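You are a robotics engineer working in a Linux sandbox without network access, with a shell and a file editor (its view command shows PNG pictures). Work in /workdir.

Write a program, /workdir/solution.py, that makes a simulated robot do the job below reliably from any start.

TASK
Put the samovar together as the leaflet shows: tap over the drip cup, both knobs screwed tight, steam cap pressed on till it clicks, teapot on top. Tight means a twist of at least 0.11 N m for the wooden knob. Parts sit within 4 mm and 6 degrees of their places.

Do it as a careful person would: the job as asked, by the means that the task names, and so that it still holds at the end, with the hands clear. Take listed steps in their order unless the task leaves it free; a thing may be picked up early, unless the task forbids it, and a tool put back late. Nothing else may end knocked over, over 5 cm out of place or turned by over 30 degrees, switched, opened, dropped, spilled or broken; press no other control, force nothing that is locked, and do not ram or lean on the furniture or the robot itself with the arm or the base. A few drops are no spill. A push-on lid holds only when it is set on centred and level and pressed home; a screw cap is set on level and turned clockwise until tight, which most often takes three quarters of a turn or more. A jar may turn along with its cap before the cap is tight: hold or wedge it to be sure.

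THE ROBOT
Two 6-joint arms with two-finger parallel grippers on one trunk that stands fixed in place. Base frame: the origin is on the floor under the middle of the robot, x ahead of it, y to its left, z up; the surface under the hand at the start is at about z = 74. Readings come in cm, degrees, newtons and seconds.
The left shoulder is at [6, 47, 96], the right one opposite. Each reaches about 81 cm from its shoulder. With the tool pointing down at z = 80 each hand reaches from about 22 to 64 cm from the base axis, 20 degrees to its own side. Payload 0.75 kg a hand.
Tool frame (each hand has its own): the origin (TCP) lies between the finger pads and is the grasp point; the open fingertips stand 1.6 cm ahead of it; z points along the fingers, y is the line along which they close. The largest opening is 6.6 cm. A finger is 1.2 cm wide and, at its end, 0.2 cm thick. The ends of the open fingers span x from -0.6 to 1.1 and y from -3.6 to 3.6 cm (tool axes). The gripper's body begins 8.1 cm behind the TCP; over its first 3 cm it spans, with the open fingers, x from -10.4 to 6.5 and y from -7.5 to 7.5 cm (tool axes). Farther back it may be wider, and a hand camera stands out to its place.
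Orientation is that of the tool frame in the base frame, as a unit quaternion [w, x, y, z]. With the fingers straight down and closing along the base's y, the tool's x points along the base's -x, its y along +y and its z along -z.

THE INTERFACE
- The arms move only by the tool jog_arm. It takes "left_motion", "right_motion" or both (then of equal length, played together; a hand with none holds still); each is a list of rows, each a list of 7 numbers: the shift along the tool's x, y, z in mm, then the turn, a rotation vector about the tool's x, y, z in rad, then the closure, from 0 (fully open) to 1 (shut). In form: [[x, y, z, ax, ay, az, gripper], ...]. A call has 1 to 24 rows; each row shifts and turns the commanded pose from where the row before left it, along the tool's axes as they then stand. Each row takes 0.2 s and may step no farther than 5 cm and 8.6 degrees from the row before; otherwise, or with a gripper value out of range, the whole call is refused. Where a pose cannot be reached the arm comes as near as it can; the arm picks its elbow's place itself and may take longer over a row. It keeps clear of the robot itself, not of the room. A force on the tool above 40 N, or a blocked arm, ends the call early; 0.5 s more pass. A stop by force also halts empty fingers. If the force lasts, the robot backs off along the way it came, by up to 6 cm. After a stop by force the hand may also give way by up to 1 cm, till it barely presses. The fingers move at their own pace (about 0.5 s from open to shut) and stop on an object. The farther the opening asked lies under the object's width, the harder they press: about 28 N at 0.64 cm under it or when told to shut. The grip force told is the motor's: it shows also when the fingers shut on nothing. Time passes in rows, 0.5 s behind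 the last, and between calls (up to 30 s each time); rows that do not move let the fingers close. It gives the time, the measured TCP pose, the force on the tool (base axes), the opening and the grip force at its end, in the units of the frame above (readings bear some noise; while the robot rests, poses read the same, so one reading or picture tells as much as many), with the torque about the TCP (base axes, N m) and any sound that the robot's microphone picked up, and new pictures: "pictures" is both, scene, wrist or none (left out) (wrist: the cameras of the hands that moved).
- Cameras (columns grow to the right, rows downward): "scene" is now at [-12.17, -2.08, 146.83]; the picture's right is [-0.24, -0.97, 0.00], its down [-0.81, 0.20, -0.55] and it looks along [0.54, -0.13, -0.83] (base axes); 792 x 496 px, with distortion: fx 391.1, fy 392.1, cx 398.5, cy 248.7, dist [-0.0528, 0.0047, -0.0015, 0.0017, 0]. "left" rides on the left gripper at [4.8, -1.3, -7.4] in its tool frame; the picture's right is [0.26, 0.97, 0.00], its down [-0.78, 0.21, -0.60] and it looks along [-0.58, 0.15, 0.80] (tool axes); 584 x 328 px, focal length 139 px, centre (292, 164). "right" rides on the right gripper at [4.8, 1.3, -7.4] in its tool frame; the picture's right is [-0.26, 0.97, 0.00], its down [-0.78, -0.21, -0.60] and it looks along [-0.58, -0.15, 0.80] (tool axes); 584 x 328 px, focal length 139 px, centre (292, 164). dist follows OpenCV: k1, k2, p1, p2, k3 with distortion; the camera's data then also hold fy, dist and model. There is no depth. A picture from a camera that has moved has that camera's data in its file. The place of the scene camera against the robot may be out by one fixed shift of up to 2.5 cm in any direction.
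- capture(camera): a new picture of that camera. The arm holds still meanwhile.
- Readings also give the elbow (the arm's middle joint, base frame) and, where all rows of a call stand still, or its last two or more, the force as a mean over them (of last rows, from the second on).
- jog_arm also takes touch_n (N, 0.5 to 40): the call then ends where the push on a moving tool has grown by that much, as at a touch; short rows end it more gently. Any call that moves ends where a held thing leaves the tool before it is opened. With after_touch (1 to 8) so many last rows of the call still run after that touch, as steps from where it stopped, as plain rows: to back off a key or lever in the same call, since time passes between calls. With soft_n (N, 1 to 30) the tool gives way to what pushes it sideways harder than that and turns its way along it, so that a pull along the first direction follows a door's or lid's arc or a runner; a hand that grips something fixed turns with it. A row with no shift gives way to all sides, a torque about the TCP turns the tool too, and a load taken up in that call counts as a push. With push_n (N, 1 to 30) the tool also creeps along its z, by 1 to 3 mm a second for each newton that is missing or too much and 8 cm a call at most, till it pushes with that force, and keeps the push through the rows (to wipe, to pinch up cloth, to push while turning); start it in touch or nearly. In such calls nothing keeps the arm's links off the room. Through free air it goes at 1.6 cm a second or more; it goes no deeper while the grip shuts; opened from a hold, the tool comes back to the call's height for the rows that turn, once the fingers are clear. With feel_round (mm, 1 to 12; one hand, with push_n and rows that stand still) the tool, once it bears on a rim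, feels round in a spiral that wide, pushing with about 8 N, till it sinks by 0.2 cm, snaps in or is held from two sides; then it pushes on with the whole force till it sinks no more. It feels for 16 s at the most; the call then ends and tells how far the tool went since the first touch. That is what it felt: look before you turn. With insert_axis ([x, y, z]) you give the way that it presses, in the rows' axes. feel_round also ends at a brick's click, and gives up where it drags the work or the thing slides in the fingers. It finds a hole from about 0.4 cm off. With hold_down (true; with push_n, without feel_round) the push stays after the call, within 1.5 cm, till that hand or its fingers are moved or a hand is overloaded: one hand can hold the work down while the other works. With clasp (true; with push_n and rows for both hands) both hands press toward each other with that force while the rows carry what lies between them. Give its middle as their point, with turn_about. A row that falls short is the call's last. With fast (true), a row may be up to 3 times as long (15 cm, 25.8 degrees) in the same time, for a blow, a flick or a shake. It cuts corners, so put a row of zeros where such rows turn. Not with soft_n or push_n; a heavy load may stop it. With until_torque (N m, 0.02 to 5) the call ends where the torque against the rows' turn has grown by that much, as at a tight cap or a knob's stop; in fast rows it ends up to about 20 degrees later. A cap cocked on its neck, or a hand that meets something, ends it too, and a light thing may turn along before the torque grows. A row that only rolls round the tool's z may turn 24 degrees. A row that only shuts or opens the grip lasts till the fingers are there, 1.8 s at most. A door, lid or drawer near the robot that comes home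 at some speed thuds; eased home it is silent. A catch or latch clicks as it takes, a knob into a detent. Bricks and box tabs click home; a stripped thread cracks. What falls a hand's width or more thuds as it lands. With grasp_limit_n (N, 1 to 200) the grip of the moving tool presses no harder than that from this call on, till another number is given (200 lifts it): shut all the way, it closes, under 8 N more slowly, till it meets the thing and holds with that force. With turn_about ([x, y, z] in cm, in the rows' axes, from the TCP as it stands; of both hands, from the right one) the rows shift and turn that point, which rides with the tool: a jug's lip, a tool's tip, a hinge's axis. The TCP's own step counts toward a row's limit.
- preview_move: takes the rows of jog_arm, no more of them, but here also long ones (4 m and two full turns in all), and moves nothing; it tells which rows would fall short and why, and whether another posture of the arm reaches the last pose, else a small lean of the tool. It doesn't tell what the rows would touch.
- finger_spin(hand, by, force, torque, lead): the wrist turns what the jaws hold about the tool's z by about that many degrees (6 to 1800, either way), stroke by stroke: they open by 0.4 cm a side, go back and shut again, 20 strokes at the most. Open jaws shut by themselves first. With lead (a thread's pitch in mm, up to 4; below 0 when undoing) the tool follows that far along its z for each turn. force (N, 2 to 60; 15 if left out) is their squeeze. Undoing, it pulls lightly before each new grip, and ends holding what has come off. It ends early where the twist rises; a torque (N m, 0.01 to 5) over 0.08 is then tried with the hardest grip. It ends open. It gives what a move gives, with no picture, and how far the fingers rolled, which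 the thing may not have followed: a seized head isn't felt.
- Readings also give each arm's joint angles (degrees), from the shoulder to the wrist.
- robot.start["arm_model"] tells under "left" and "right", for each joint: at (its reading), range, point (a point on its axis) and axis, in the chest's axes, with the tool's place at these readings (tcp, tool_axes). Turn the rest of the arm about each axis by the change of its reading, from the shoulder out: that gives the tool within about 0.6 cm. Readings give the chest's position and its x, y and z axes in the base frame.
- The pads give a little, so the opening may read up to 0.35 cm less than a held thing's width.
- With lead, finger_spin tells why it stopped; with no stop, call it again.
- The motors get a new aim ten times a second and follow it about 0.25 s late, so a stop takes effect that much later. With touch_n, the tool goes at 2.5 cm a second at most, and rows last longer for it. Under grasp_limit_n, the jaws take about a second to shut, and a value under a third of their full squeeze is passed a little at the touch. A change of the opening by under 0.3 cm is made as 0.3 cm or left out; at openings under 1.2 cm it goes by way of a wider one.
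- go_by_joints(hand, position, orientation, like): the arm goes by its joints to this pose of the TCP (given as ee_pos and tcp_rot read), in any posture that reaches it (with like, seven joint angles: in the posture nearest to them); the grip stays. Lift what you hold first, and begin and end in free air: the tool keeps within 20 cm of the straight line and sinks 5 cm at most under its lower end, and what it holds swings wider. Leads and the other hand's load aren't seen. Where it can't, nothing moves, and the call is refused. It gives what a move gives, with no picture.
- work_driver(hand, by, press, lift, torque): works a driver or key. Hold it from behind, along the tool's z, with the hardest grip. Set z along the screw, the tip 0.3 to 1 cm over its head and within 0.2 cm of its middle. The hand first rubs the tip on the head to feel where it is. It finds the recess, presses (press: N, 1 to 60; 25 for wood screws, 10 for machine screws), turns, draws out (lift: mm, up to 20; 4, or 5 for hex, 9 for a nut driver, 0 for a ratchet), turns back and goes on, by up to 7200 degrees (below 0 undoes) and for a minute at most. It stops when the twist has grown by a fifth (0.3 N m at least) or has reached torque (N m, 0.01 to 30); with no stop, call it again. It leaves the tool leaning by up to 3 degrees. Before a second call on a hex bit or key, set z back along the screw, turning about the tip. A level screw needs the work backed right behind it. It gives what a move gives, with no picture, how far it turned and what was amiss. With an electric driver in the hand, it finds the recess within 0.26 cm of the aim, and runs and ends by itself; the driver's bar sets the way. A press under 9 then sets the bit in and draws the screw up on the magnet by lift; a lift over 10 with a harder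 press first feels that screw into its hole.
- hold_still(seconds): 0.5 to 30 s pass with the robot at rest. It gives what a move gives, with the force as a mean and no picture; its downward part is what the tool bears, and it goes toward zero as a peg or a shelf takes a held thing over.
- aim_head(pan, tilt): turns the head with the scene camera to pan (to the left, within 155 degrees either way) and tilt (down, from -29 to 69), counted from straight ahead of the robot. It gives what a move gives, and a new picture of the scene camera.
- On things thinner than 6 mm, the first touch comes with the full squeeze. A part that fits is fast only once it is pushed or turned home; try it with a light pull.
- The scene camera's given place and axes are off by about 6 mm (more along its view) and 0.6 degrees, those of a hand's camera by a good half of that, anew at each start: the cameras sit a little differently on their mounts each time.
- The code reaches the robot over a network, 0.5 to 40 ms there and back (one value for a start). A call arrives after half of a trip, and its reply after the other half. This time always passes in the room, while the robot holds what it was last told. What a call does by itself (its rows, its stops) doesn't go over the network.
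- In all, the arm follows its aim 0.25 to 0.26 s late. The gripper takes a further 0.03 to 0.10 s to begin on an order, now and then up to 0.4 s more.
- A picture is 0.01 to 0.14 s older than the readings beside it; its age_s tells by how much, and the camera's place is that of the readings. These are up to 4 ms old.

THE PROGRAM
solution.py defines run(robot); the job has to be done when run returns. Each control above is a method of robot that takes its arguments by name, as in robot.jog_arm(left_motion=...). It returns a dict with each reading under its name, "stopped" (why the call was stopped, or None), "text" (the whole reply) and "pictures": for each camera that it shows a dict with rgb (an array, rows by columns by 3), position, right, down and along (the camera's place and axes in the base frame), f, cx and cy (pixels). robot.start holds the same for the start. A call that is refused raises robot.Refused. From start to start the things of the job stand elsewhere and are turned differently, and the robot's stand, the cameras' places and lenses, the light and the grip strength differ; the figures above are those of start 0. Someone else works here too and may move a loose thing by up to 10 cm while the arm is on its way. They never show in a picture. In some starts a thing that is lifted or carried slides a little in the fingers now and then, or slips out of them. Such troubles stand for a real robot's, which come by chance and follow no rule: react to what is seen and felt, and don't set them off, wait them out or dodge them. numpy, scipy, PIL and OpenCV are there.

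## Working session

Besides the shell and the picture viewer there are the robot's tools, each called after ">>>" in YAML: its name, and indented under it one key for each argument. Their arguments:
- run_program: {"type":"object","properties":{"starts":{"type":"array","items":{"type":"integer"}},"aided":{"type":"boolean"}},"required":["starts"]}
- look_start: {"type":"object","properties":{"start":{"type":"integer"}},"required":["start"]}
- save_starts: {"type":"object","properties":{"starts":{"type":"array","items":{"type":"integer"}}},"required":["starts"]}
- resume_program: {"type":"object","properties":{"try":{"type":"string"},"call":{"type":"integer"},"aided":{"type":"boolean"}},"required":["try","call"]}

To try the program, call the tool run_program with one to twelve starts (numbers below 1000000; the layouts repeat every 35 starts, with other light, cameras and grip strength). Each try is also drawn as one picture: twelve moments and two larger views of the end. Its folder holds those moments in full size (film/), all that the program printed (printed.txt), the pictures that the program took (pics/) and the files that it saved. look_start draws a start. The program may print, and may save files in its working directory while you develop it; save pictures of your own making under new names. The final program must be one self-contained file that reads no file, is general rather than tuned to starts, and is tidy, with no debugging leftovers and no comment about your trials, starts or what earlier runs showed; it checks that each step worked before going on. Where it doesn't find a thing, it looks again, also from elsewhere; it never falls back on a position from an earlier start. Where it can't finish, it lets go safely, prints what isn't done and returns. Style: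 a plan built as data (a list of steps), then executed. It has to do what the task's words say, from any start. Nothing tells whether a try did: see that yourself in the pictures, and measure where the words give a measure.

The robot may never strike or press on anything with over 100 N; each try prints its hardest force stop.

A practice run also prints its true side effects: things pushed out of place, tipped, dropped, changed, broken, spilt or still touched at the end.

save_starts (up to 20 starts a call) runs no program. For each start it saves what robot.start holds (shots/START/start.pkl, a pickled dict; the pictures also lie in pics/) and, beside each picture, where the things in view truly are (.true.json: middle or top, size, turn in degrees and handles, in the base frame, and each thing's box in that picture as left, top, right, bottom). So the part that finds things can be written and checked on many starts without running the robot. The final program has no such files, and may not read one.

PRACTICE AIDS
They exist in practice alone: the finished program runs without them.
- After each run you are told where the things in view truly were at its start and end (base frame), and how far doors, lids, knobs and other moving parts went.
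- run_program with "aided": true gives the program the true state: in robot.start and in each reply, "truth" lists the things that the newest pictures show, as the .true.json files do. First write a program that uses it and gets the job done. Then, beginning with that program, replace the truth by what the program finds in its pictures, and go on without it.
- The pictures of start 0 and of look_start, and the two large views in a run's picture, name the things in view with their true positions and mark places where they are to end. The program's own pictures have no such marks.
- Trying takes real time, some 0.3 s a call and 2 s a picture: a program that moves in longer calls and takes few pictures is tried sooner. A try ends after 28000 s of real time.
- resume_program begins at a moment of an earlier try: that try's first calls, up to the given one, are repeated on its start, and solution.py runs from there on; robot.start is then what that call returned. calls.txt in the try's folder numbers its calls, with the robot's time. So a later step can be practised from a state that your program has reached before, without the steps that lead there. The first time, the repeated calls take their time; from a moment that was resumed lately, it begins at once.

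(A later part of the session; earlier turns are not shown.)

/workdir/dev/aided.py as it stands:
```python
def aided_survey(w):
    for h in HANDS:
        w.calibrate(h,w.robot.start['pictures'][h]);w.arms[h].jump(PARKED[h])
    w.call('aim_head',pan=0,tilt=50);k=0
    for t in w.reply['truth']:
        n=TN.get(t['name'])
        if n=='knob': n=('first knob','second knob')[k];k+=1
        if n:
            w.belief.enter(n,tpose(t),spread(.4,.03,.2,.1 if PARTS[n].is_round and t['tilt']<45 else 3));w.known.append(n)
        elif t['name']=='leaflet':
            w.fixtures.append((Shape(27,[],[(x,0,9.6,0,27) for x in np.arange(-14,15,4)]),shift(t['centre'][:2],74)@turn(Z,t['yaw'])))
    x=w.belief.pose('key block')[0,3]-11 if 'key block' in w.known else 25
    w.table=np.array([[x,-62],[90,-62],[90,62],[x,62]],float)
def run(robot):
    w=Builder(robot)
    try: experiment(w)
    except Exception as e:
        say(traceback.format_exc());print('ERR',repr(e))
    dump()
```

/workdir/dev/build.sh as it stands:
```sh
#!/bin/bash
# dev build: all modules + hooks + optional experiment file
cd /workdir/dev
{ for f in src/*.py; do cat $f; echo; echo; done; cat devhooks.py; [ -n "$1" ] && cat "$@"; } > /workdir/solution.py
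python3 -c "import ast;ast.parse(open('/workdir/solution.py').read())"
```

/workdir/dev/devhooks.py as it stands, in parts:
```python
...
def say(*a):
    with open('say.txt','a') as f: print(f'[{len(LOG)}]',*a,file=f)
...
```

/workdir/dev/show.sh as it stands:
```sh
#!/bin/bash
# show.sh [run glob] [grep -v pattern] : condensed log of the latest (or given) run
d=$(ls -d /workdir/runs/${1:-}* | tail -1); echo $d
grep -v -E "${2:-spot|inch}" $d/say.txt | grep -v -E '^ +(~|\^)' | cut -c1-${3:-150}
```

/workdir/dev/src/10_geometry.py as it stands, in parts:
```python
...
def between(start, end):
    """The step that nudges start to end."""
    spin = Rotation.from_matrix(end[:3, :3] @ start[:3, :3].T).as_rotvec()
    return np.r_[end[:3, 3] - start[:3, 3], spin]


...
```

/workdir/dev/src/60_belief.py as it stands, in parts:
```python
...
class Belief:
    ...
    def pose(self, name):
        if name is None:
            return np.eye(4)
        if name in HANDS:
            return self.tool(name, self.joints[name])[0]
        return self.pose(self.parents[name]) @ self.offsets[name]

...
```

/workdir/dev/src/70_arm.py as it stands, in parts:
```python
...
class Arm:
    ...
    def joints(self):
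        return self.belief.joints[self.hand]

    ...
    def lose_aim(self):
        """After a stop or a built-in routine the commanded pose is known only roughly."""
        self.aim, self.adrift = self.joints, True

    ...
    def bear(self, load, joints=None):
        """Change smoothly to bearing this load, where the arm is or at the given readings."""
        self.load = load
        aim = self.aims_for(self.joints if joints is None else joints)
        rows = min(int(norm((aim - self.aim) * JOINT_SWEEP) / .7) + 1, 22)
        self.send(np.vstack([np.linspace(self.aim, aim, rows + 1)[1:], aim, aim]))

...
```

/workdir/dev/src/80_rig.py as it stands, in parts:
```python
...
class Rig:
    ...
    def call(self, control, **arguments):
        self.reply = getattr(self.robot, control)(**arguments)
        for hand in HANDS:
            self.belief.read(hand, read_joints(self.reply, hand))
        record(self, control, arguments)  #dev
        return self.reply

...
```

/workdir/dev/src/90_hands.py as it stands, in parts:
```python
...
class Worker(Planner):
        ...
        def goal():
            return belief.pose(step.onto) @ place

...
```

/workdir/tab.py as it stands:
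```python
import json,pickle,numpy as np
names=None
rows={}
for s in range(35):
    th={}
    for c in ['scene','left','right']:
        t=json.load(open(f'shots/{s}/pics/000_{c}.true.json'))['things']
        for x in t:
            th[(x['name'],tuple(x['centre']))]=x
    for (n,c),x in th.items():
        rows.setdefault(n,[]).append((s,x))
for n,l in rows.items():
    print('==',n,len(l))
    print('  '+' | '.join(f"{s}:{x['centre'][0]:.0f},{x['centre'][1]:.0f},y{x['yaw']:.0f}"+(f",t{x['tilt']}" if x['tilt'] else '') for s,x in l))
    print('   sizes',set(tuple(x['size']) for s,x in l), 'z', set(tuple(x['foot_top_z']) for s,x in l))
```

```bash
cd /workdir/dev; cat > e8.py <<'EOF'
def brief(r): return [l for l in r['text'].split('\n') if not l.startswith(('left_','right_','chest','head','time'))]
def screw(w,name,leg,goal):
    a=w.arms[leg.hand];a.bear(0)
    for k in range(2):
        r=w.call('finger_spin',hand=leg.hand,by=720,force=15,torque=.16,lead=1.)
        say('SPIN',brief(r),between(goal(),w.belief.pose(name))[:3],r[leg.hand+'_width'])
    a.lose_aim()
def press(w,name,leg,goal):
    a=w.arms[leg.hand];q=a.joints.copy()
    for f in (3,6,9,12,15,18,22):
        a.bear(-f,q);r=w.reply
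        say('PRESS',f,brief(r),between(goal(),w.belief.pose(name))*[1,1,1,57,57,57],r[leg.hand+'_contact_force'])
        if 'click' in r['text']: break
    a.bear(0,q)
def experiment(w):
    aided_survey(w)
    for st in PLAN:
        say('STEP',st.part)
        w.do(st)
EOF
./build.sh aided.py e8.py; python3 paper.py p 2 14 21; ls ../shots/2/pics; python3 tab.py 2>/dev/null | head -5; cd ..; python3 tab.py | head -50
```

```text
2 OK front19 foot[55. -2.]-88 site[40.  0.]-88 7s 16 knob*:r12 foot~:r2 pan:r2 grate:r1 knob*:l11 urn:l2 key:l2 rlid:r1 knob*:r7 knob:r1 knob*:l6 knob:l0 cap:r2 crown:r1 teapot:r1 tlid:r2
14 OK front14 foot[44. 11.]-90 site[32.  8.]165 11s 19 cap*:l6 foot~:l0 pan:l2 grate:r1 tlid*:l6 urn:l1 key:l2 rlid*:r6 rlid:r2 knob*:l13 knob*:l6 knob:l0 knob*:l11 knob*:l7 knob:l1 cap:l2 crown:r1 teapot:r1 tlid:l1
21 OK front19 foot[49. 12.]-98 site[35.  6.]-128 10s 17 knob*:l11 foot~:l0 pan*:l7 pan:l1 grate:r1 urn:l0 key:l2 rlid:r2 knob*:l11 knob*:l6 knob:l0 knob*:l6 knob:l0 cap:r4 crown:r1 teapot:r2 tlid:r2
000_left.json
000_left.png
000_left.true.json
000_right.json
000_right.png
000_right.true.json
000_scene.json
000_scene.png
000_scene.true.json
== samovar foot 35
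  0:44,-4,y-94 | 1:57,9,y-105 | 2:50,-3,y-88 | 3:47,-2,y-112 | 4:58,12,y-77 | 5:46,1,y-85 | 6:49,4,y-103 | 7:41,2,y-82 | 8:64,14,y123 | 9:58,12,y-89 | 10:47,6,y-96 | 11:43,-4,y-90 | 12:46,2,y-92 | 13:53,1,y-90 | 14:38,11,y-90 | 15:57,-6,y96 | 16:45,5,y-91 | 17:49,4,y-82 | 18:44,-3,y-86 | 19:53,12,y-85 | 20:54,-2,y-93 | 21:43,13,y-98 | 22:46,0,y-76 | 23:49,-10,y-91 | 24:60,19,y63 | 25:43,6,y-90 | 26:42,9,y-95 | 27:49,11,y-89 | 28:54,6,y-121 | 29:52,2,y91 | 30:49,2,y-99 | 31:71,16,y85 | 32:45,-4,y12 | 33:56,5,y99 | 34:41,10,y-95
   sizes {(12.0, 23.8, 6.2)} z {(74.0, 80.2)}
== ash pan 35
  0:33,-17,y45 | 1:46,-10,y-101 | 2:33,-12,y178 | 3:40,-18,y-112 | 4:36,1,y161 | 5:26,-23,y78 | 6:39,-9,y88 | 7:62,3,y79 | 8:39,-34,y58 | 9:40,-27,y-159 | 10:26,-6,y49 | 11:61,1,y-16 | 12:35,-14,y84 | 13:37,-18,y-28 | 14:30,-3,y-68 | 15:33,-36,y-160 | 16:30,-12,y64 | 17:41,-9,y-88 | 18:37,-16,y-86 | 19:36,3,y-70 | 20:36,-24,y-116 | 21:64,16,y35 | 22:28,-7,y31 | 23:30,-34,y-94 | 24:31,26,y-165 | 25:30,20,y-15 | 26:26,-5,y6 | 27:30,12,y132 | 28:39,-20,y-144 | 29:23,6,y-118 | 30:36,-32,y86 | 31:50,14,y149 | 32:28,-18,y-145 | 33:37,8,y-58 | 34:27,-9,y-89
   sizes {(5.2, 5.2, 2.0)} z {(74.0, 76.0)}
== iron grate 35
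  0:34,-26,y-90 | 1:38,-10,y163 | 2:37,-24,y-104 | 3:37,-27,y103 | 4:28,-16,y-56 | 5:37,-24,y-71 | 6:41,-18,y-151 | 7:36,-19,y154 | 8:43,4,y151 | 9:40,-14,y-15 | 10:36,-12,y115 | 11:36,-18,y61 | 12:34,-28,y-99 | 13:45,-19,y-88 | 14:32,-14,y68 | 15:35,-25,y172 | 16:33,-24,y-79 | 17:33,-17,y85 | 18:34,-25,y-96 | 19:40,-7,y-92 | 20:45,-23,y-76 | 21:34,-9,y110 | 22:25,-22,y-60 | 23:39,-26,y151 | 24:22,-12,y-88 | 25:35,-12,y104 | 26:35,-14,y2 | 27:37,-10,y8 | 28:30,-14,y-95 | 29:32,-4,y104 | 30:38,-20,y-110 | 31:32,-6,y81 | 32:36,-30,y-125 | 33:43,-19,y173 | 34:34,-19,y-115
   sizes {(6.7, 6.7, 2.8)} z {(74.0, 76.8)}
== samovar urn 35
  0:64,21,y72 | 1:56,36,y89 | 2:50,20,y-12 | 3:60,28,y-149 | 4:54,39,y-173 | 5:69,27,y148 | 6:59,33,y123 | 7:51,27,y-176 | 8:69,45,y-163 | 9:59,36,y104 | 10:54,34,y-76 | 11:55,30,y114 | 12:63,28,y143 | 13:69,28,y158 | 14:61,36,y148 | 15:45,16,y-90 | 16:55,34,y-122 | 17:55,35,y87 | 18:59,23,y-76 | 19:58,38,y158 | 20:66,24,y-180 | 21:54,38,y3 | 22:60,24,y2 | 23:59,21,y110 | 24:57,46,y168 | 25:61,29,y-74 | 26:53,34,y-93 | 27:53,38,y0 | 28:52,37,y77 | 29:60,28,y156 | 30:57,30,y154 | 31:50,42,y-176 | 32:55,29,y-162 | 33:67,42,y-143 | 34:61,41,y-97
   sizes {(25.0, 23.8, 17.8)} z {(74.0, 91.8)}
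== ring lid 35
  0:49,-22,y-106 | 1:61,-12,y-173 | 2:51,-21,y-88 | 3:54,-26,y95 | 4:52,-7,y99 | 5:56,-19,y-99 | 6:60,-18,y-103 | 7:52,-17,y-104 | 8:68,-12,y94 | 9:60,-12,y-167 | 10:52,-14,y-91 | 11:52,-25,y12 | 12:50,-16,y-99 | 13:62,-18,y-43 | 14:49,-8,y-83 | 15:50,-29,y-90 | 16:51,-12,y-96 | 17:56,-18,y118 | 18:53,-24,y58 | 19:58,-9,y-180 | 20:60,-22,y-93 | 21:52,-7,y-95 | 22:53,-23,y-122 | 23:56,-34,y-95 | 24:47,-14,y178 | 25:52,-14,y-92 | 26:54,-9,y-96 | 27:52,-8,y12 | 28:54,-16,y-179 | 29:37,-21,y-93 | 30:54,-22,y-96 | 31:51,-5,y-90 | 32:57,-32,y-21 | 33:62,-15,y-94 | 34:55,-10,y-109
   sizes {(16.2, 16.2, 3.4)} z {(74.0, 77.4)}
== samovar crown 35
  0:54,-46,y-54 | 1:65,-36,y-162 | 2:55,-39,y-33 | 3:53,-44,y-100 | 4:52,-24,y113 | 5:52,-40,y-47 | 6:62,-37,y-98 | 7:51,-36,y-123 | 8:62,-38,y4 | 9:57,-30,y-125 | 10:55,-31,y55 | 11:52,-42,y-165 | 12:53,-38,y-84 | 13:65,-47,y157 | 14:48,-25,y157 | 15:53,-56,y34 | 16:58,-37,y130 | 17:54,-43,y-68 | 18:57,-49,y19 | 19:62,-28,y67 | 20:58,-49,y92 | 21:57,-33,y-118 | 22:57,-45,y-150 | 23:62,-51,y-50 | 24:50,-36,y-145 | 25:55,-31,y-119 | 26:50,-28,y165 | 27:60,-34,y42 | 28:51,-32,y167 | 29:53,-35,y-109 | 30:55,-42,y65 | 31:56,-21,y-71 | 32:60,-52,y-70 | 33:59,-31,y-179 | 34:55,-28,y120
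   sizes {(8.6, 8.4, 4.5)} z {(74.0, 78.5)}
== small teapot 35
  0:36,-53,y-168 | 1:44,-44,y-88 | 2:33,-42,y-105 | 3:38,-47,y-74 | 4:35,-32,y117 | 5:36,-42,y-131 | 6:47,-47,y-55 | 7:36,-42,y112 | 8:49,-39,y-90 | 9:37,-36,y179 | 10:33,-37,y156 | 11:38,-53,y-65 | 12:32,-46,y-49 | 13:50,-40,y-76 | 14:28,-36,y-48 | 15:37,-46,y0 | 16:37,-41,y-22 | 17:38,-48,y-104 | 18:36,-46,y-137 | 19:44,-28,y-46 | 20:46,-42,y105 | 21:38,-33,y-172 | 22:41,-45,y78 | 23:37,-50,y-179 | 24:34,-36,y-70 | 25:38,-34,y112 | 26:36,-38,y-77 | 27:40,-34,y-33 | 28:39,-36,y81 | 29:38,-48,y75 | 30:31,-47,y-88 | 31:32,-17,y-171 | 32:44,-54,y-106 | 33:44,-37,y177 | 34:40,-41,y-70
   sizes {(15.4, 8.8, 7.9)} z {(74.0, 81.9)}
== small teapot lid 35
  0:25,-35,y122 | 1:46,-27,y-70 | 2:25,-24,y157 | 3:27,-16,y125 | 4:48,-44,y104 | 5:28,-4,y-112 | 6:38,-30,y24 | 7:30,-28,y5 | 8:44,-12,y16 | 9:37,-3,y154 | 10:30,-22,y-82 | 11:35,-37,y-37 | 12:26,-31,y-103 | 13:38,-30,y-97 | 14:21,-4,y18 | 15:39,-58,y171 | 16:45,-26,y-139 | 17:37,-28,y87 | 18:25,-26,y157 | 19:30,-26,y-104 | 20:36,-9,y-177 | 21:34,-22,y-91 | 22:27,-33,y-16 | 23:40,-36,y-12 | 24:31,-12,y-8 | 25:26,-28,y117 | 26:36,-25,y4 | 27:31,-20,y87 | 28:26,-29,y62 | 29:22,-18,y-102 | 30:29,-10,y58 | 31:32,3,y82 | 32:32,-45,y-101 | 33:62,-44,y-156 | 34:24,-23,y-92
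   sizes {(5.6, 5.6, 3.3)} z {(74.0, 77.3)}
== tap key 35
  0:40,28,y54 | 1:40,46,y-66 | 2:30,23,y121 | 3:36,12,y-43 | 4:33,48,y40 | 5:39,15,y-49 | 6:31,5,y154 | 7:42,46,y-52 | 8:50,50,y-4 | 9:34,32,y-30 | 10:33,49,y-77 | 11:30,43,y80 | 12:24,41,y-166 | 13:49,44,y40 | 14:35,52,y-88 | 15:36,36,y127 | 16:32,18,y83 | 17:40,33,y73 | 18:22,12,y-61 | 19:35,30,y48 | 20:54,44,y-131 | 21:30,36,y35 | 22:32,24,y-5 | 23:37,39,y146 | 24:27,35,y16 | 25:26,30,y-127 | 26:29,50,y-158 | 27:32,56,y-10 | 28:34,39,y-8 | 29:31,34,y82 | 30:36,20,y-89 | 31:43,58,y8 | 32:32,10,y-109 | 33:46,44,y147 | 34:30,49,y-125
   sizes {(3.2, 1.8, 6.3)} z {(74.0, 80.3)}
== wooden knob 70
  0:33,9,y133,t92 | 0:26,-11,y72,t92 | 1:35,14,y-108,t92 | 1:36,52,y-8,t92 | 2:22,-6,y-169,t92 | 2:30,10,y43,t92 | 3:34,22,y122,t92 | 3:29,19,y63,t92 | 4:31,22,y-166,t92 | 4:28,15,y-142,t92 | 5:32,13,y-119,t92 | 5:26,-12,y-147,t92 | 6:33,0,y20,t92 | 6:35,25,y-35,t92 | 7:28,27,y52,t92 | 7:34,-11,y12,t92 | 8:33,-13,y-60,t92 | 8:42,28,y92,t92 | 9:41,20,y20,t92 | 9:38,54,y77,t92 | 10:31,22,y-174,t92 | 10:27,9,y-147,t92 | 11:31,16,y-51,t92 | 11:26,-10,y145,t92 | 12:27,12,y-160,t92 | 12:42,35,y56,t92 | 13:43,14,y-56,t92 | 13:36,7,y-133,t92 | 14:56,12,y180,t92 | 14:31,32,y-166,t92 | 15:35,-14,y162,t92 | 15:29,9,y24,t92 | 16:27,13,y16,t92 | 16:25,-3,y-80,t92 | 17:32,9,y-126,t92 | 17:29,-9,y-120,t92 | 18:39,33,y100,t92 | 18:27,-15,y94,t92 | 19:32,-15,y168,t92 | 19:38,37,y-75,t92 | 20:41,-15,y-10,t92 | 20:36,14,y40,t92 | 21:36,30,y-80,t92 | 21:25,11,y-34,t92 | 22:36,16,y-140,t92 | 22:30,8,y-115,t92 | 23:34,18,y160,t92 | 23:39,11,y5,t92 | 24:38,15,y84,t92 | 24:22,54,y175,t92 | 25:28,-6,y109,t92 | 25:39,35,y57,t92 | 26:44,52,y149,t92 | 26:24,6,y37,t92 | 27:29,50,y-92,t92 | 27:36,22,y138,t92 | 28:37,-3,y17,t92 | 28:32,14,y62,t92 | 29:30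,23,y-165,t92 | 29:32,8,y-140,t92 | 30:29,22,y-95,t92 | 30:31,1,y108,t92 | 31:26,22,y-176,t92 | 31:31,13,y161,t92 | 32:57,-3,y65,t92 | 32:67,-15,y-85,t92 | 33:37,26,y-79,t92 | 33:55,18,y-151,t92 | 34:25,0,y-92,t92 | 34:64,8,y-57,t92
   sizes {(2.5, 2.5, 3.6)} z {(73.9, 76.6)}
== steam cap 35
  0:62,-3,y96 | 1:56,-24,y-2 | 2:24,-14,y35 | 3:30,-5,y-16 | 4:41,19,y122 | 5:26,24,y178 | 6:32,-14,y-27 | 7:30,21,y130 | 8:40,-4,y54 | 9:30,-10,y27 | 10:27,-14,y129 | 11:52,7,y15 | 12:33,12,y-70 | 13:33,-10,y-51 | 14:33,21,y-91 | 15:39,-8,y-31 | 16:38,-11,y-104 | 17:51,-32,y111 | 18:32,-33,y-116 | 19:45,-15,y-37 | 20:42,12,y-104 | 21:25,-12,y-161 | 22:39,-15,y42 | 23:34,4,y-47 | 24:33,3,y-158 | 25:56,-3,y19 | 26:26,14,y35 | 27:43,-22,y116 | 28:28,-41,y180 | 29:29,-33,y-15 | 30:39,-13,y33 | 31:45,23,y94 | 32:59,-14,y-40 | 33:46,20,y-44 | 34:35,20,y1
   sizes {(1.9, 1.9, 2.1)} z {(74.0, 76.1)}
== key block 34
  0:30,31,y-90 | 1:40,41,y-90 | 2:30,31,y-90 | 3:30,31,y-90 | 4:30,41,y-90 | 5:30,36,y-90 | 6:35,36,y-90 | 7:30,36,y-90 | 8:40,41,y-90 | 9:35,41,y-90 | 10:30,41,y-90 | 11:30,31,y-90 | 12:30,36,y-90 | 13:40,36,y-90 | 14:25,46,y-90 | 15:30,26,y-90 | 16:30,41,y-90 | 17:35,36,y-90 | 18:30,31,y-90 | 20:40,36,y-90 | 21:30,46,y-90 | 22:30,36,y-90 | 23:35,26,y-90 | 24:25,46,y-90 | 25:30,41,y-90 | 26:30,41,y-90 | 27:35,46,y-90 | 28:30,36,y-90 | 29:25,36,y-90 | 30:30,36,y-90 | 31:30,51,y-90 | 32:35,26,y-90 | 33:40,41,y-90 | 34:30,41,y-90
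   sizes {(6.0, 4.0, 2.2)} z {(74.0, 76.2)}
== leaflet 8
  5:78,-22,y-90 | 7:78,-29,y-99 | 10:74,-17,y-91 | 12:78,-18,y-97 | 14:72,-18,y-82 | 15:76,-44,y-74 | 24:73,-18,y-96 | 31:75,-15,y-90
   sizes {(42.0, 19.3, 26.5)} z {(74.0, 100.5)}
```

View /workdir/start0/pics/000_scene.png

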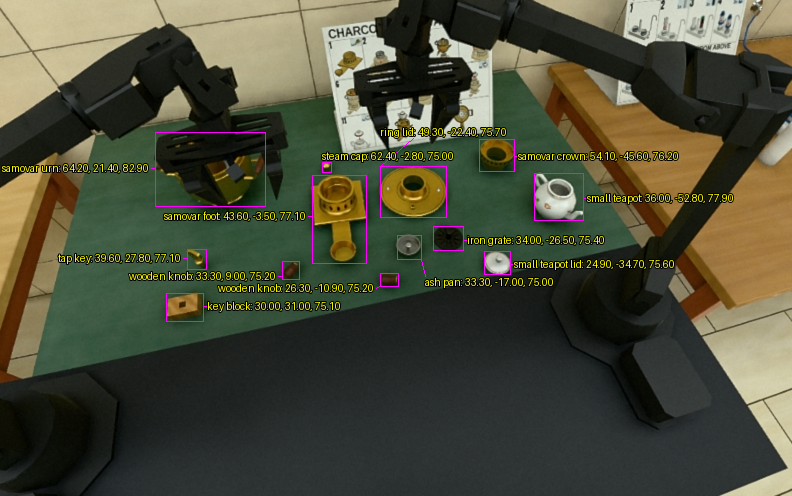

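>>> run_program:
  starts: [2]
  aided: true

```text
start 2: the program ran to its end; ended at 974 s after 608 calls; force stops 0; side effects: sam knob1 is still touched; picture: runs/019_start2/film.png
truly, at the start (base frame, cm): samovar foot middle [49.6, -2.6, 77.1], turned -88.0 degrees; ash pan middle [32.8, -11.9, 75.0], turned 178.0 degrees; iron grate middle [36.8, -23.7, 75.4], turned -104.0 degrees; samovar urn middle [50.0, 19.9, 82.9], turned -12.0 degrees; ring lid middle [50.8, -21.4, 75.7], turned -88.0 degrees; samovar crown middle [54.7, -38.9, 76.2], turned -33.0 degrees; small teapot middle [33.4, -41.8, 77.9], turned -105.0 degrees; small teapot lid middle [25.4, -24.1, 75.6], turned 157.0 degrees; tap key middle [29.8, 22.7, 77.1], turned 121.0 degrees; wooden knob middle [22.4, -5.9, 75.2], turned -169.0 degrees; wooden knob middle [30.1, 10.4, 75.2], turned 43.0 degrees; steam cap middle [24.3, -13.5, 75.0], turned 35.0 degrees; key block middle [30.0, 31.0, 75.1], turned -90.0 degrees
truly, at the end (base frame, cm): samovar foot middle [33.8, 0.1, 77.1], turned -89.0 degrees; samovar urn middle [36.1, 0.1, 88.3], turned -87.0 degrees; ring lid middle [39.9, 0.2, 93.5], turned -84.0 degrees; samovar crown middle [54.7, -38.9, 76.2], turned -33.0 degrees; small teapot middle [33.4, -41.8, 77.9], turned -105.0 degrees; small teapot lid middle [25.4, -24.1, 75.6], turned 157.0 degrees; tap key middle [27.7, -0.4, 86.7], turned 94.0 degrees; wooden knob middle [40.6, -6.0, 95.1], turned 72.0 degrees; wooden knob middle [40.3, 6.1, 95.4], turned -70.0 degrees; steam cap middle [24.3, -13.5, 75.0], turned 35.0 degrees; key block middle [30.0, 31.0, 75.1], turned -90.0 degrees
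ERR Trouble('the second knob does not go in')
```

```bash
cd /workdir/dev; ./show.sh 019 'spot|inch|dip|drag' 260
```

```text
/workdir/runs/019_start2
[3] STEP foot
[3] LEG first knob right cost 11.9 False [24.17 -5.56 75.26] -> [ 40.81 -52.7   75.26] yaw 122 lean 92 tilt 18
[13]   pick first knob right miss [-0.03 -0.11 -0.01 -0.01  0.   -0.  ] [  62.41   42.77   86.78   15.49   63.23 -138.49]
[15]   width 2.29
[18]   in hand [-0.04 -0.05  0.02 -0.31  0.03  0.25] TRUE z [77.2, 79.8] c [22.6, -5.6, 78.5] tilt 93 yaw -165.0 belief-err [-0.03  0.02 -0.06]
[30]   down [-0.11  0.19 -0.14 -0.02  0.44  0.21] TRUE z [73.9, 76.6] c [41.4, -53.9, 75.2] tilt 92 yaw -29.0 belief-err [ 0.87  0.52 -0.14]
[32]   opened [ 0.01  0.17  0.07 -0.83  0.24  0.31] TRUE z [73.7, 76.8] c [41.7, -53.7, 75.2] tilt 92 yaw 23.0 belief-err [ 0.71  1.9  -0.  ]
[34]   placed first knob [-0.08  0.13 -0.    0.01  0.01  0.6 ] TRUE z [73.8, 76.7] c [41.3, -54.0, 75.2] tilt 92 yaw -128.0 belief-err [-1.68  0.01 -0.  ]
[34] LEG foot right cost 1.7 True [55.5  -2.39 74.  ] -> [40.  0. 74.] yaw -88 lean 0 tilt 30
[46]   pick foot right miss [ 0.02  0.07  0.11  0.   -0.    0.  ] [  42.99   55.05   57.51  -19.44   42.31 -144.46]
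[48]   width 1.29
[56]   opened [-0.36  0.24 -0.1   0.74  0.53 -0.81] TRUE z [74.0, 80.2] c [33.8, 0.1, 77.1] tilt 0 yaw -89.0 belief-err [-0.25  0.08  0.  ]
[58] STEP ash pan
[58] LEG ash pan right cost 1.8 True [ 32.8 -11.9  74. ] -> [39.74  0.14 76.19] yaw -118 lean 0 tilt 8
[67]   pick ash pan right miss [ 0.03  0.05 -0.14  0.    0.   -0.  ] [ 55.98  35.09  99.41 -11.49  44.3   79.75]
[69]   width 1.07
[72]   in hand [ 0.02  0.01  0.14 -0.12 -0.32 -0.09] TRUE z [77.2, 79.2] c [33.0, -11.7, 78.2] tilt 0 yaw 178.0 belief-err [ 0.02  0.01 -0.03]
[89]   poke [0. 0.] True [-0.22 -0.2   3.07 -0.72  0.76  0.05] TRUE z [79.1, 81.2] c [39.5, 0.0, 80.2] tilt 1 yaw -119.0 belief-err [ 0.08 -0.08  0.05]
[100]   down [ 0.14  0.15  0.15  0.19 -0.12  0.04] TRUE z [76.2, 78.2] c [39.8, 0.4, 77.2] tilt 0 yaw -119.0 belief-err [ 0.14 -0.12  0.14]
[102]   opened [ 0.02  0.03  0.14 -0.42  0.07 -0.43] TRUE z [76.2, 78.2] c [39.8, 0.4, 77.2] tilt 0 yaw -119.0 belief-err [ 0.14 -0.12  0.14]
[104]   placed ash pan [ 0.1   0.14  0.14  0.08 -0.02  0.05] TRUE z [76.2, 78.2] c [39.8, 0.4, 77.2] tilt 0 yaw -119.0 belief-err [ 0.11 -0.14  0.13]
[104] STEP grate
[104] LEG grate right cost 0.9 True [ 36.8 -23.7  74. ] -> [39.81  0.11 78.39] yaw 151 lean 0 tilt 10
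[113]   pick grate right miss [-0.04 -0.01 -0.09 -0.    0.    0.  ] [  32.8    30.83  107.61   11.61   47.59 -128.26]
[115]   width 1.07
[118]   in hand [-0.07 -0.03  0.04  0.11 -0.17 -0.07] TRUE z [77.0, 79.8] c [36.8, -23.8, 78.4] tilt 0 yaw -104.0 belief-err [0.11 0.12 0.02]
[131]   poke [0. 0.] True [-0.09 -0.12  1.25 -0.76  0.43  0.01] TRUE z [78.8, 81.7] c [39.6, 0.1, 80.3] tilt 1 yaw 151.0 belief-err [ 0.13 -0.1   0.73]
[138]   down [ 0.11  0.21  0.8   0.29 -0.28  0.02] TRUE z [78.4, 81.2] c [39.8, 0.4, 79.8] tilt 0 yaw 151.0 belief-err [ 0.13 -0.08  0.78]
[140]   opened [-0.09 -0.03  0.02 -0.02  0.42 -0.19] TRUE z [78.4, 81.2] c [39.8, 0.4, 79.8] tilt 0 yaw 151.0 belief-err [ 0.13 -0.08  0.78]
[142]   placed grate [ 0.11  0.2   0.81  0.28 -0.24  0.01] TRUE z [78.4, 81.2] c [39.8, 0.4, 79.8] tilt 0 yaw 151.0 belief-err [ 0.13 -0.09  0.79]
[142] STEP urn
[142] LEG second knob left cost 10.6 False [28.83  9.29 75.24] -> [38.02 41.8  75.24] yaw -129 lean 92 tilt 2
[153]   pick second knob left miss [-0.02  0.03 -0.09 -0.    0.    0.  ] [-55.62  35.22  99.88  -1.29  43.37 -94.59]
[155]   width 2.33
[158]   in hand [0.04 0.04 0.08 0.03 0.29 0.49] TRUE z [76.8, 79.5] c [30.0, 10.6, 78.2] tilt 92 yaw 22.0 belief-err [ 0.4  -0.53 -0.1 ]
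[170]   down [-0.08 -0.04 -0.05 -0.18  0.32  0.06] TRUE z [73.9, 76.6] c [39.1, 43.0, 75.2] tilt 92 yaw 32.0 belief-err [ 0.37 -0.29 -0.06]
[172]   opened [0.03 0.03 0.06 0.23 0.14 0.96] TRUE z [73.7, 76.8] c [39.3, 42.9, 75.2] tilt 92 yaw -28.0 belief-err [ 0.24 -1.99 -0.02]
[174]   placed second knob [-0.25  0.21 -0.   -0.01  0.01  0.3 ] TRUE z [73.7, 76.8] c [38.9, 43.2, 75.2] tilt 92 yaw 130.0 belief-err [-2.28  0.18 -0.02]
[174] LEG urn left cost 1.5 True [50.82 23.62 74.01] -> [39.78  0.15 79.38] yaw -89 lean 0 tilt 30
[186]   pick urn left miss [-0.08 -0.07 -0.12  0.    0.   -0.  ] [-37.89  22.94  93.55  34.4   49.63 -73.02]
[188]   width 5.0
[191]   in hand [ 0.24  0.08 -0.03 -0.4  -0.07  0.17] TRUE z [77.0, 94.8] c [50.1, 19.8, 85.9] tilt 0 yaw -12.0 belief-err [-0.08 -0.01  0.09]
[205]   poke [0. 0.] True [-0.14  0.18  0.02  0.74  0.82  0.2 ] TRUE z [79.3, 97.6] c [36.1, 0.2, 88.5] tilt 1 yaw -89.0 belief-err [-0.27  0.08 -0.21]
[211]   down [ 0.07 -0.05 -0.03  0.63  0.54  0.21] TRUE z [79.2, 97.6] c [36.3, 0.1, 88.4] tilt 1 yaw -89.0 belief-err [-0.25 -0.05 -0.16]
[213]   opened [ 0.15 -0.12  0.25 -0.01  0.57  0.31] TRUE z [79.4, 97.2] c [36.1, 0.1, 88.3] tilt 0 yaw -89.0 belief-err [-0.05 -0.05 -0.06]
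[215]   placed urn [ 0.18  0.05  0.02  0.4  -0.34  0.26] TRUE z [79.4, 97.2] c [36.1, 0.1, 88.3] tilt 0 yaw -89.0 belief-err [ 0.06  0.05 -0.01]
[215] STEP tap key
[215] LEG tap key left cost 1.7 True [29.69 23.14 73.94] -> [27.68 -0.15 83.44] yaw 92 lean 1 tilt 1
[223]   pick tap key left miss [-0.03  0.04 -0.15  0.    0.    0.  ] [-46.55  18.52 122.29   1.76  38.51  12.68]
[225]   width 0.48
[228]   in hand [ 0.12 -0.03  0.14  0.12  0.27  0.05] TRUE z [77.0, 83.2] c [30.0, 22.6, 80.1] tilt 0 yaw 123.0 belief-err [-0.27  0.09 -0.04]
[242]   poke [0. 0.] True [-0.12  0.11  1.6   0.7   0.46 -0.03] TRUE z [85.2, 91.5] c [27.6, 0.1, 88.3] tilt 1 yaw 90.0 belief-err [-0.04 -0.07 -0.13]
[246]   down [-0.11  0.2   0.09  0.96  0.26 -0.  ] TRUE z [83.7, 90.0] c [27.6, 0.2, 86.8] tilt 1 yaw 91.0 belief-err [-0.03 -0.08 -0.15]
[248]   opened [-0.01  0.1   0.18  0.15 -0.43 -0.25] TRUE z [83.6, 89.9] c [27.6, 0.2, 86.7] tilt 0 yaw 91.0 belief-err [-0.03 -0.08 -0.05]
[250]   placed tap key [-0.34  0.27  0.09  0.47  3.19  1.02] TRUE z [83.6, 89.9] c [27.6, 0.2, 86.7] tilt 0 yaw 91.0 belief-err [-0.26 -0.03 -0.06]
[250] STEP ring lid
[250] LEG ring lid right cost 1.3 True [ 50.87 -21.31  74.01] -> [39.85  0.   91.76] yaw -89 lean 1 tilt 20
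[265]   pick ring lid right miss [-0.03 -0.09 -0.13  0.    0.   -0.01] [ 25.28  39.12  91.71  21.1   35.36 -55.5 ]
[267]   width 5.99
[270]   in hand [ 0.19 -0.01  0.11  0.42  0.01  0.79] TRUE z [77.1, 80.6] c [50.7, -21.3, 78.9] tilt 0 yaw -88.0 belief-err [0.16 0.08 0.01]
[282]   poke [0. 0.] True [-0.1  -0.13  4.46 -0.37  0.45 -0.06] TRUE z [96.1, 99.7] c [39.7, 0.0, 97.9] tilt 1 yaw -89.0 belief-err [ 0.07 -0.09  0.  ]
[295]   down [ 0.18  0.2   0.06 -0.    0.16  0.02] TRUE z [91.8, 95.2] c [40.0, 0.3, 93.5] tilt 0 yaw -89.0 belief-err [ 0.05 -0.07  0.01]
[297]   opened [ 0.05  0.11  0.14 -0.11  0.25  0.88] TRUE z [91.8, 95.2] c [40.0, 0.3, 93.5] tilt 0 yaw -89.0 belief-err [ 0.05 -0.07  0.01]
[299]   placed ring lid [ 0.17  0.15 -0.02  0.27  0.2   0.29] TRUE z [91.8, 95.2] c [40.0, 0.3, 93.5] tilt 0 yaw -89.0 belief-err [ 0.04 -0.11 -0.07]
[299] STEP first knob
[299] LEG first knob right cost 6.8 False [ 40.64 -52.76  75.25] -> [ 41.9  -51.07  74.  ] yaw 80 lean 0 tilt 55
[307]   pick first knob right miss [ 0.01 -0.03  0.09 -0.   -0.    0.  ] [-23.    45.12  91.16  20.36  77.8   22.83]
[309]   width 2.33
[312]   in hand [-0.03 -0.11  0.08  0.17  0.36 -0.47] TRUE z [76.7, 79.7] c [41.3, -54.0, 78.2] tilt 92 yaw -132.0 belief-err [-2.06  0.04 -0.19]
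[323]   down [ 0.01 -0.08  0.07  0.48 -0.31 -0.3 ] TRUE z [74.0, 77.6] c [41.5, -51.5, 75.8] tilt 1 yaw -92.0 belief-err [0.41 0.36 0.07]
[325]   opened [-0.14 -0.15  0.04  0.97  0.49 -0.09] TRUE z [74.0, 77.6] c [41.5, -51.4, 75.8] tilt 0 yaw -92.0 belief-err [0.4  0.25 0.  ]
[327]   placed first knob [-0.05 -0.18  0.   -0.01 -0.   -0.31] TRUE z [74.0, 77.6] c [41.5, -51.4, 75.8] tilt 0 yaw -92.0 belief-err [0.35 0.15 0.  ]
[327] LEG first knob right cost 0.5 True [ 41.85 -51.25  74.  ] -> [40.1  -6.02 92.7 ] yaw 121 lean 0 tilt 0
[334]   pick first knob right miss [ 0.07 -0.12  0.08 -0.01 -0.   -0.  ] [ -6.83  24.98 117.82   0.42  38.32 -73.27]
[336]   width 2.33
[339]   in hand [ 0.04 -0.08 -0.09 -0.51  0.02 -0.08] TRUE z [77.1, 80.7] c [41.7, -51.5, 78.9] tilt 0 yaw -92.0 belief-err [0.37 0.05 0.01]
[357]   poke [0. 0.] True [-0.07  0.18  0.45  0.54  0.03 -0.07] TRUE z [93.4, 97.0] c [40.0, -5.9, 95.2] tilt 0 yaw -51.0 belief-err [-0.02  0.04 -0.14]
[368]   poke [0. 0.] True [-0.01  0.01  0.44 -0.22 -0.18 -0.09] TRUE z [93.4, 97.0] c [40.0, -6.1, 95.2] tilt 0 yaw -50.0 belief-err [ 0.03  0.07 -0.16]
[384]   poke [0.27 0.  ] True [ 0.4  -0.01  0.45 -0.03 -0.08  0.24] TRUE z [93.4, 97.0] c [40.4, -6.1, 95.2] tilt 0 yaw -49.0 belief-err [ 0.04  0.05 -0.14]
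[396]   poke [-0.27  0.  ] True [-0.14 -0.09  0.36 -0.2   0.04 -0.12] TRUE z [93.4, 97.0] c [40.0, -6.2, 95.2] tilt 0 yaw -49.0 belief-err [-0.07  0.07 -0.18]
[404]   down [-0.07 -0.07  0.35 -0.5   0.24 -0.2 ] TRUE z [93.4, 97.0] c [40.0, -6.1, 95.2] tilt 0 yaw -49.0 belief-err [ 0.   -0.01 -0.19]
[406] STOPPED finger_spin the arm has no room for the strokes
[406] SPIN ['fingers rolled: 364.0', 'strokes: 6', 'stopped: the arm has no room for the strokes'] [-0.3  -0.49 -1.39] 1.96
[407] SPIN ['fingers rolled: 201.0', 'strokes: 4'] [-0.11  0.   -1.22] 6.59
[409]   opened [ 0.52 -0.41  0.4   0.81  0.04 -0.67] TRUE z [93.3, 96.9] c [40.2, -6.0, 95.1] tilt 0 yaw 69.0 belief-err [-0.24 -0.04 -1.66]
[411]   placed first knob [ -0.04   0.04  -1.23  -1.04  -0.73 127.05] TRUE z [93.3, 96.9] c [40.6, -6.0, 95.1] tilt 0 yaw 72.0 belief-err [-0.53 -0.02 -1.7 ]
[411] STEP second knob
[411] LEG second knob left cost 6.5 False [38.02 42.1  75.25] -> [44.93 57.4  74.  ] yaw 111 lean 0 tilt 55
[421]   pick second knob left miss [-0.05  0.02 -0.12 -0.    0.   -0.01] [  8.38  39.22 104.11 -24.42  68.03 -24.42]
[423]   width 2.33
[426]   in hand [ 0.01  0.03  0.16  0.07 -0.18 -0.19] TRUE z [76.6, 79.7] c [38.8, 43.1, 78.2] tilt 93 yaw 127.0 belief-err [-2.15  0.25 -0.08]
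[437]   down [ 0.14 -0.04  0.32  0.82  0.22 -0.4 ] TRUE z [74.0, 77.6] c [45.1, 57.0, 75.8] tilt 1 yaw -80.0 belief-err [-0.03  0.36  0.32]
[439]   opened [ 0.07 -0.13  0.3   0.47  0.33  0.01] TRUE z [74.0, 77.6] c [45.1, 57.0, 75.8] tilt 0 yaw -80.0 belief-err [-0.04  0.31  0.  ]
[441]   placed second knob [ 0.08  0.01  0.01  0.   -0.01 -0.4 ] TRUE z [74.0, 77.6] c [45.1, 57.0, 75.8] tilt 0 yaw -80.0 belief-err [-0.09  0.4   0.01]
[441] LEG second knob left cost 0.5 True [45.01 57.4  74.01] -> [39.95  6.33 92.82] yaw 121 lean 0 tilt 0
[450]   pick second knob left miss [-0.03  0.08 -0.12 -0.    0.    0.  ] [ 13.37  29.56 108.18   1.81  42.01 130.14]
[452]   width 2.33
[455]   in hand [ 0.17  0.02  0.02 -0.11  0.68 -0.28] TRUE z [76.9, 80.5] c [45.1, 57.0, 78.7] tilt 0 yaw -80.0 belief-err [-0.02  0.02  0.03]
[472]   poke [0. 0.] True [ 0.12 -0.15  0.63 -0.17 -0.12  0.42] TRUE z [93.6, 97.2] c [39.9, 6.4, 95.4] tilt 1 yaw -69.0 belief-err [ 0.11 -0.24 -0.18]
[480]   poke [0. 0.] True [ 0.06 -0.13  0.63 -0.31 -0.16  0.06] TRUE z [93.6, 97.2] c [39.9, 6.5, 95.4] tilt 1 yaw -70.0 belief-err [ 0.05 -0.31 -0.18]
[488]   poke [0.27 0.  ] True [ 0.28 -0.02  0.6  -0.07  0.06  0.03] TRUE z [93.6, 97.2] c [40.1, 6.6, 95.4] tilt 1 yaw -70.0 belief-err [ 0.07 -0.3  -0.2 ]
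[499]   poke [-0.27  0.  ] True [-0.3  -0.07  0.6  -0.16  0.01 -0.04] TRUE z [93.6, 97.2] c [39.6, 6.5, 95.4] tilt 1 yaw -70.0 belief-err [-0.03 -0.26 -0.21]
[507]   poke [0.14 0.23] True [ 0.19  0.09  0.62 -0.45 -0.35  0.01] TRUE z [93.6, 97.2] c [40.0, 6.7, 95.4] tilt 1 yaw -69.0 belief-err [ 0.07 -0.3  -0.19]
[517]   poke [-0.14 -0.23] True [-0.11 -0.34  0.61 -0.16  0.15 -0.03] TRUE z [93.6, 97.2] c [39.7, 6.3, 95.4] tilt 1 yaw -70.0 belief-err [ 0.07 -0.33 -0.19]
[529]   poke [-0.13  0.23] True [-0.15  0.18  0.63 -0.04  0.24  0.01] TRUE z [93.6, 97.2] c [39.7, 6.7, 95.4] tilt 0 yaw -70.0 belief-err [ 0.01 -0.21 -0.17]
[539]   poke [ 0.14 -0.23] True [ 0.19 -0.39  0.63 -0.2   0.14 -0.01] TRUE z [93.6, 97.2] c [40.0, 6.2, 95.4] tilt 1 yaw -70.0 belief-err [ 0.06 -0.28 -0.17]
[548]   poke [0.42 0.24] True [0.48 0.17 0.62 0.1  0.39 0.13] TRUE z [93.6, 97.2] c [40.3, 6.8, 95.4] tilt 0 yaw -69.0 belief-err [ 0.05 -0.33 -0.18]
[561]   poke [0.   0.48] True [ 0.04  0.32  0.6  -0.18  0.17  0.06] TRUE z [93.6, 97.2] c [39.9, 6.9, 95.4] tilt 1 yaw -70.0 belief-err [-0.   -0.28 -0.2 ]
[572]   poke [-0.42  0.24] True [-0.47  0.2   0.62 -0.08  0.33  0.07] TRUE z [93.6, 97.2] c [39.4, 6.8, 95.4] tilt 0 yaw -70.0 belief-err [-0.01 -0.3  -0.18]
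[582]   poke [-0.42 -0.24] True [-0.4  -0.45  0.6  -0.45 -0.02  0.13] TRUE z [93.6, 97.2] c [39.4, 6.2, 95.4] tilt 1 yaw -69.0 belief-err [ 0.06 -0.35 -0.2 ]
[594]   poke [-0.   -0.48] True [-0.06 -0.55  0.61 -0.3  -0.08  0.06] TRUE z [93.6, 97.2] c [39.8, 6.1, 95.4] tilt 1 yaw -70.0 belief-err [ 0.   -0.36 -0.19]
[608]   poke [ 0.42 -0.24] True [ 0.48 -0.52  0.59 -0.85 -0.1   0.04] TRUE z [93.6, 97.2] c [40.3, 6.1, 95.4] tilt 1 yaw -70.0 belief-err [ 0.04 -0.33 -0.21]
[608] Traceback (most recent call last):
  File "solution.py", line 1483, in run
    try: experiment(w)
  File "solution.py", line 1505, in experiment
    w.do(st)
  File "solution.py", line 1416, in do
    self.bring(step.part)
  File "solution.py", line 1406, in bring
    self.carry(name, leg)
  File "solution.py", line 1348, in carry
    self.lower(leg.hand, name, goal, step.depth)
  File "solution.py", line 1311, in lower
    raise Trouble(f'the {name} does not go in')
<run_path>.Trouble: the second knob does not go in
```

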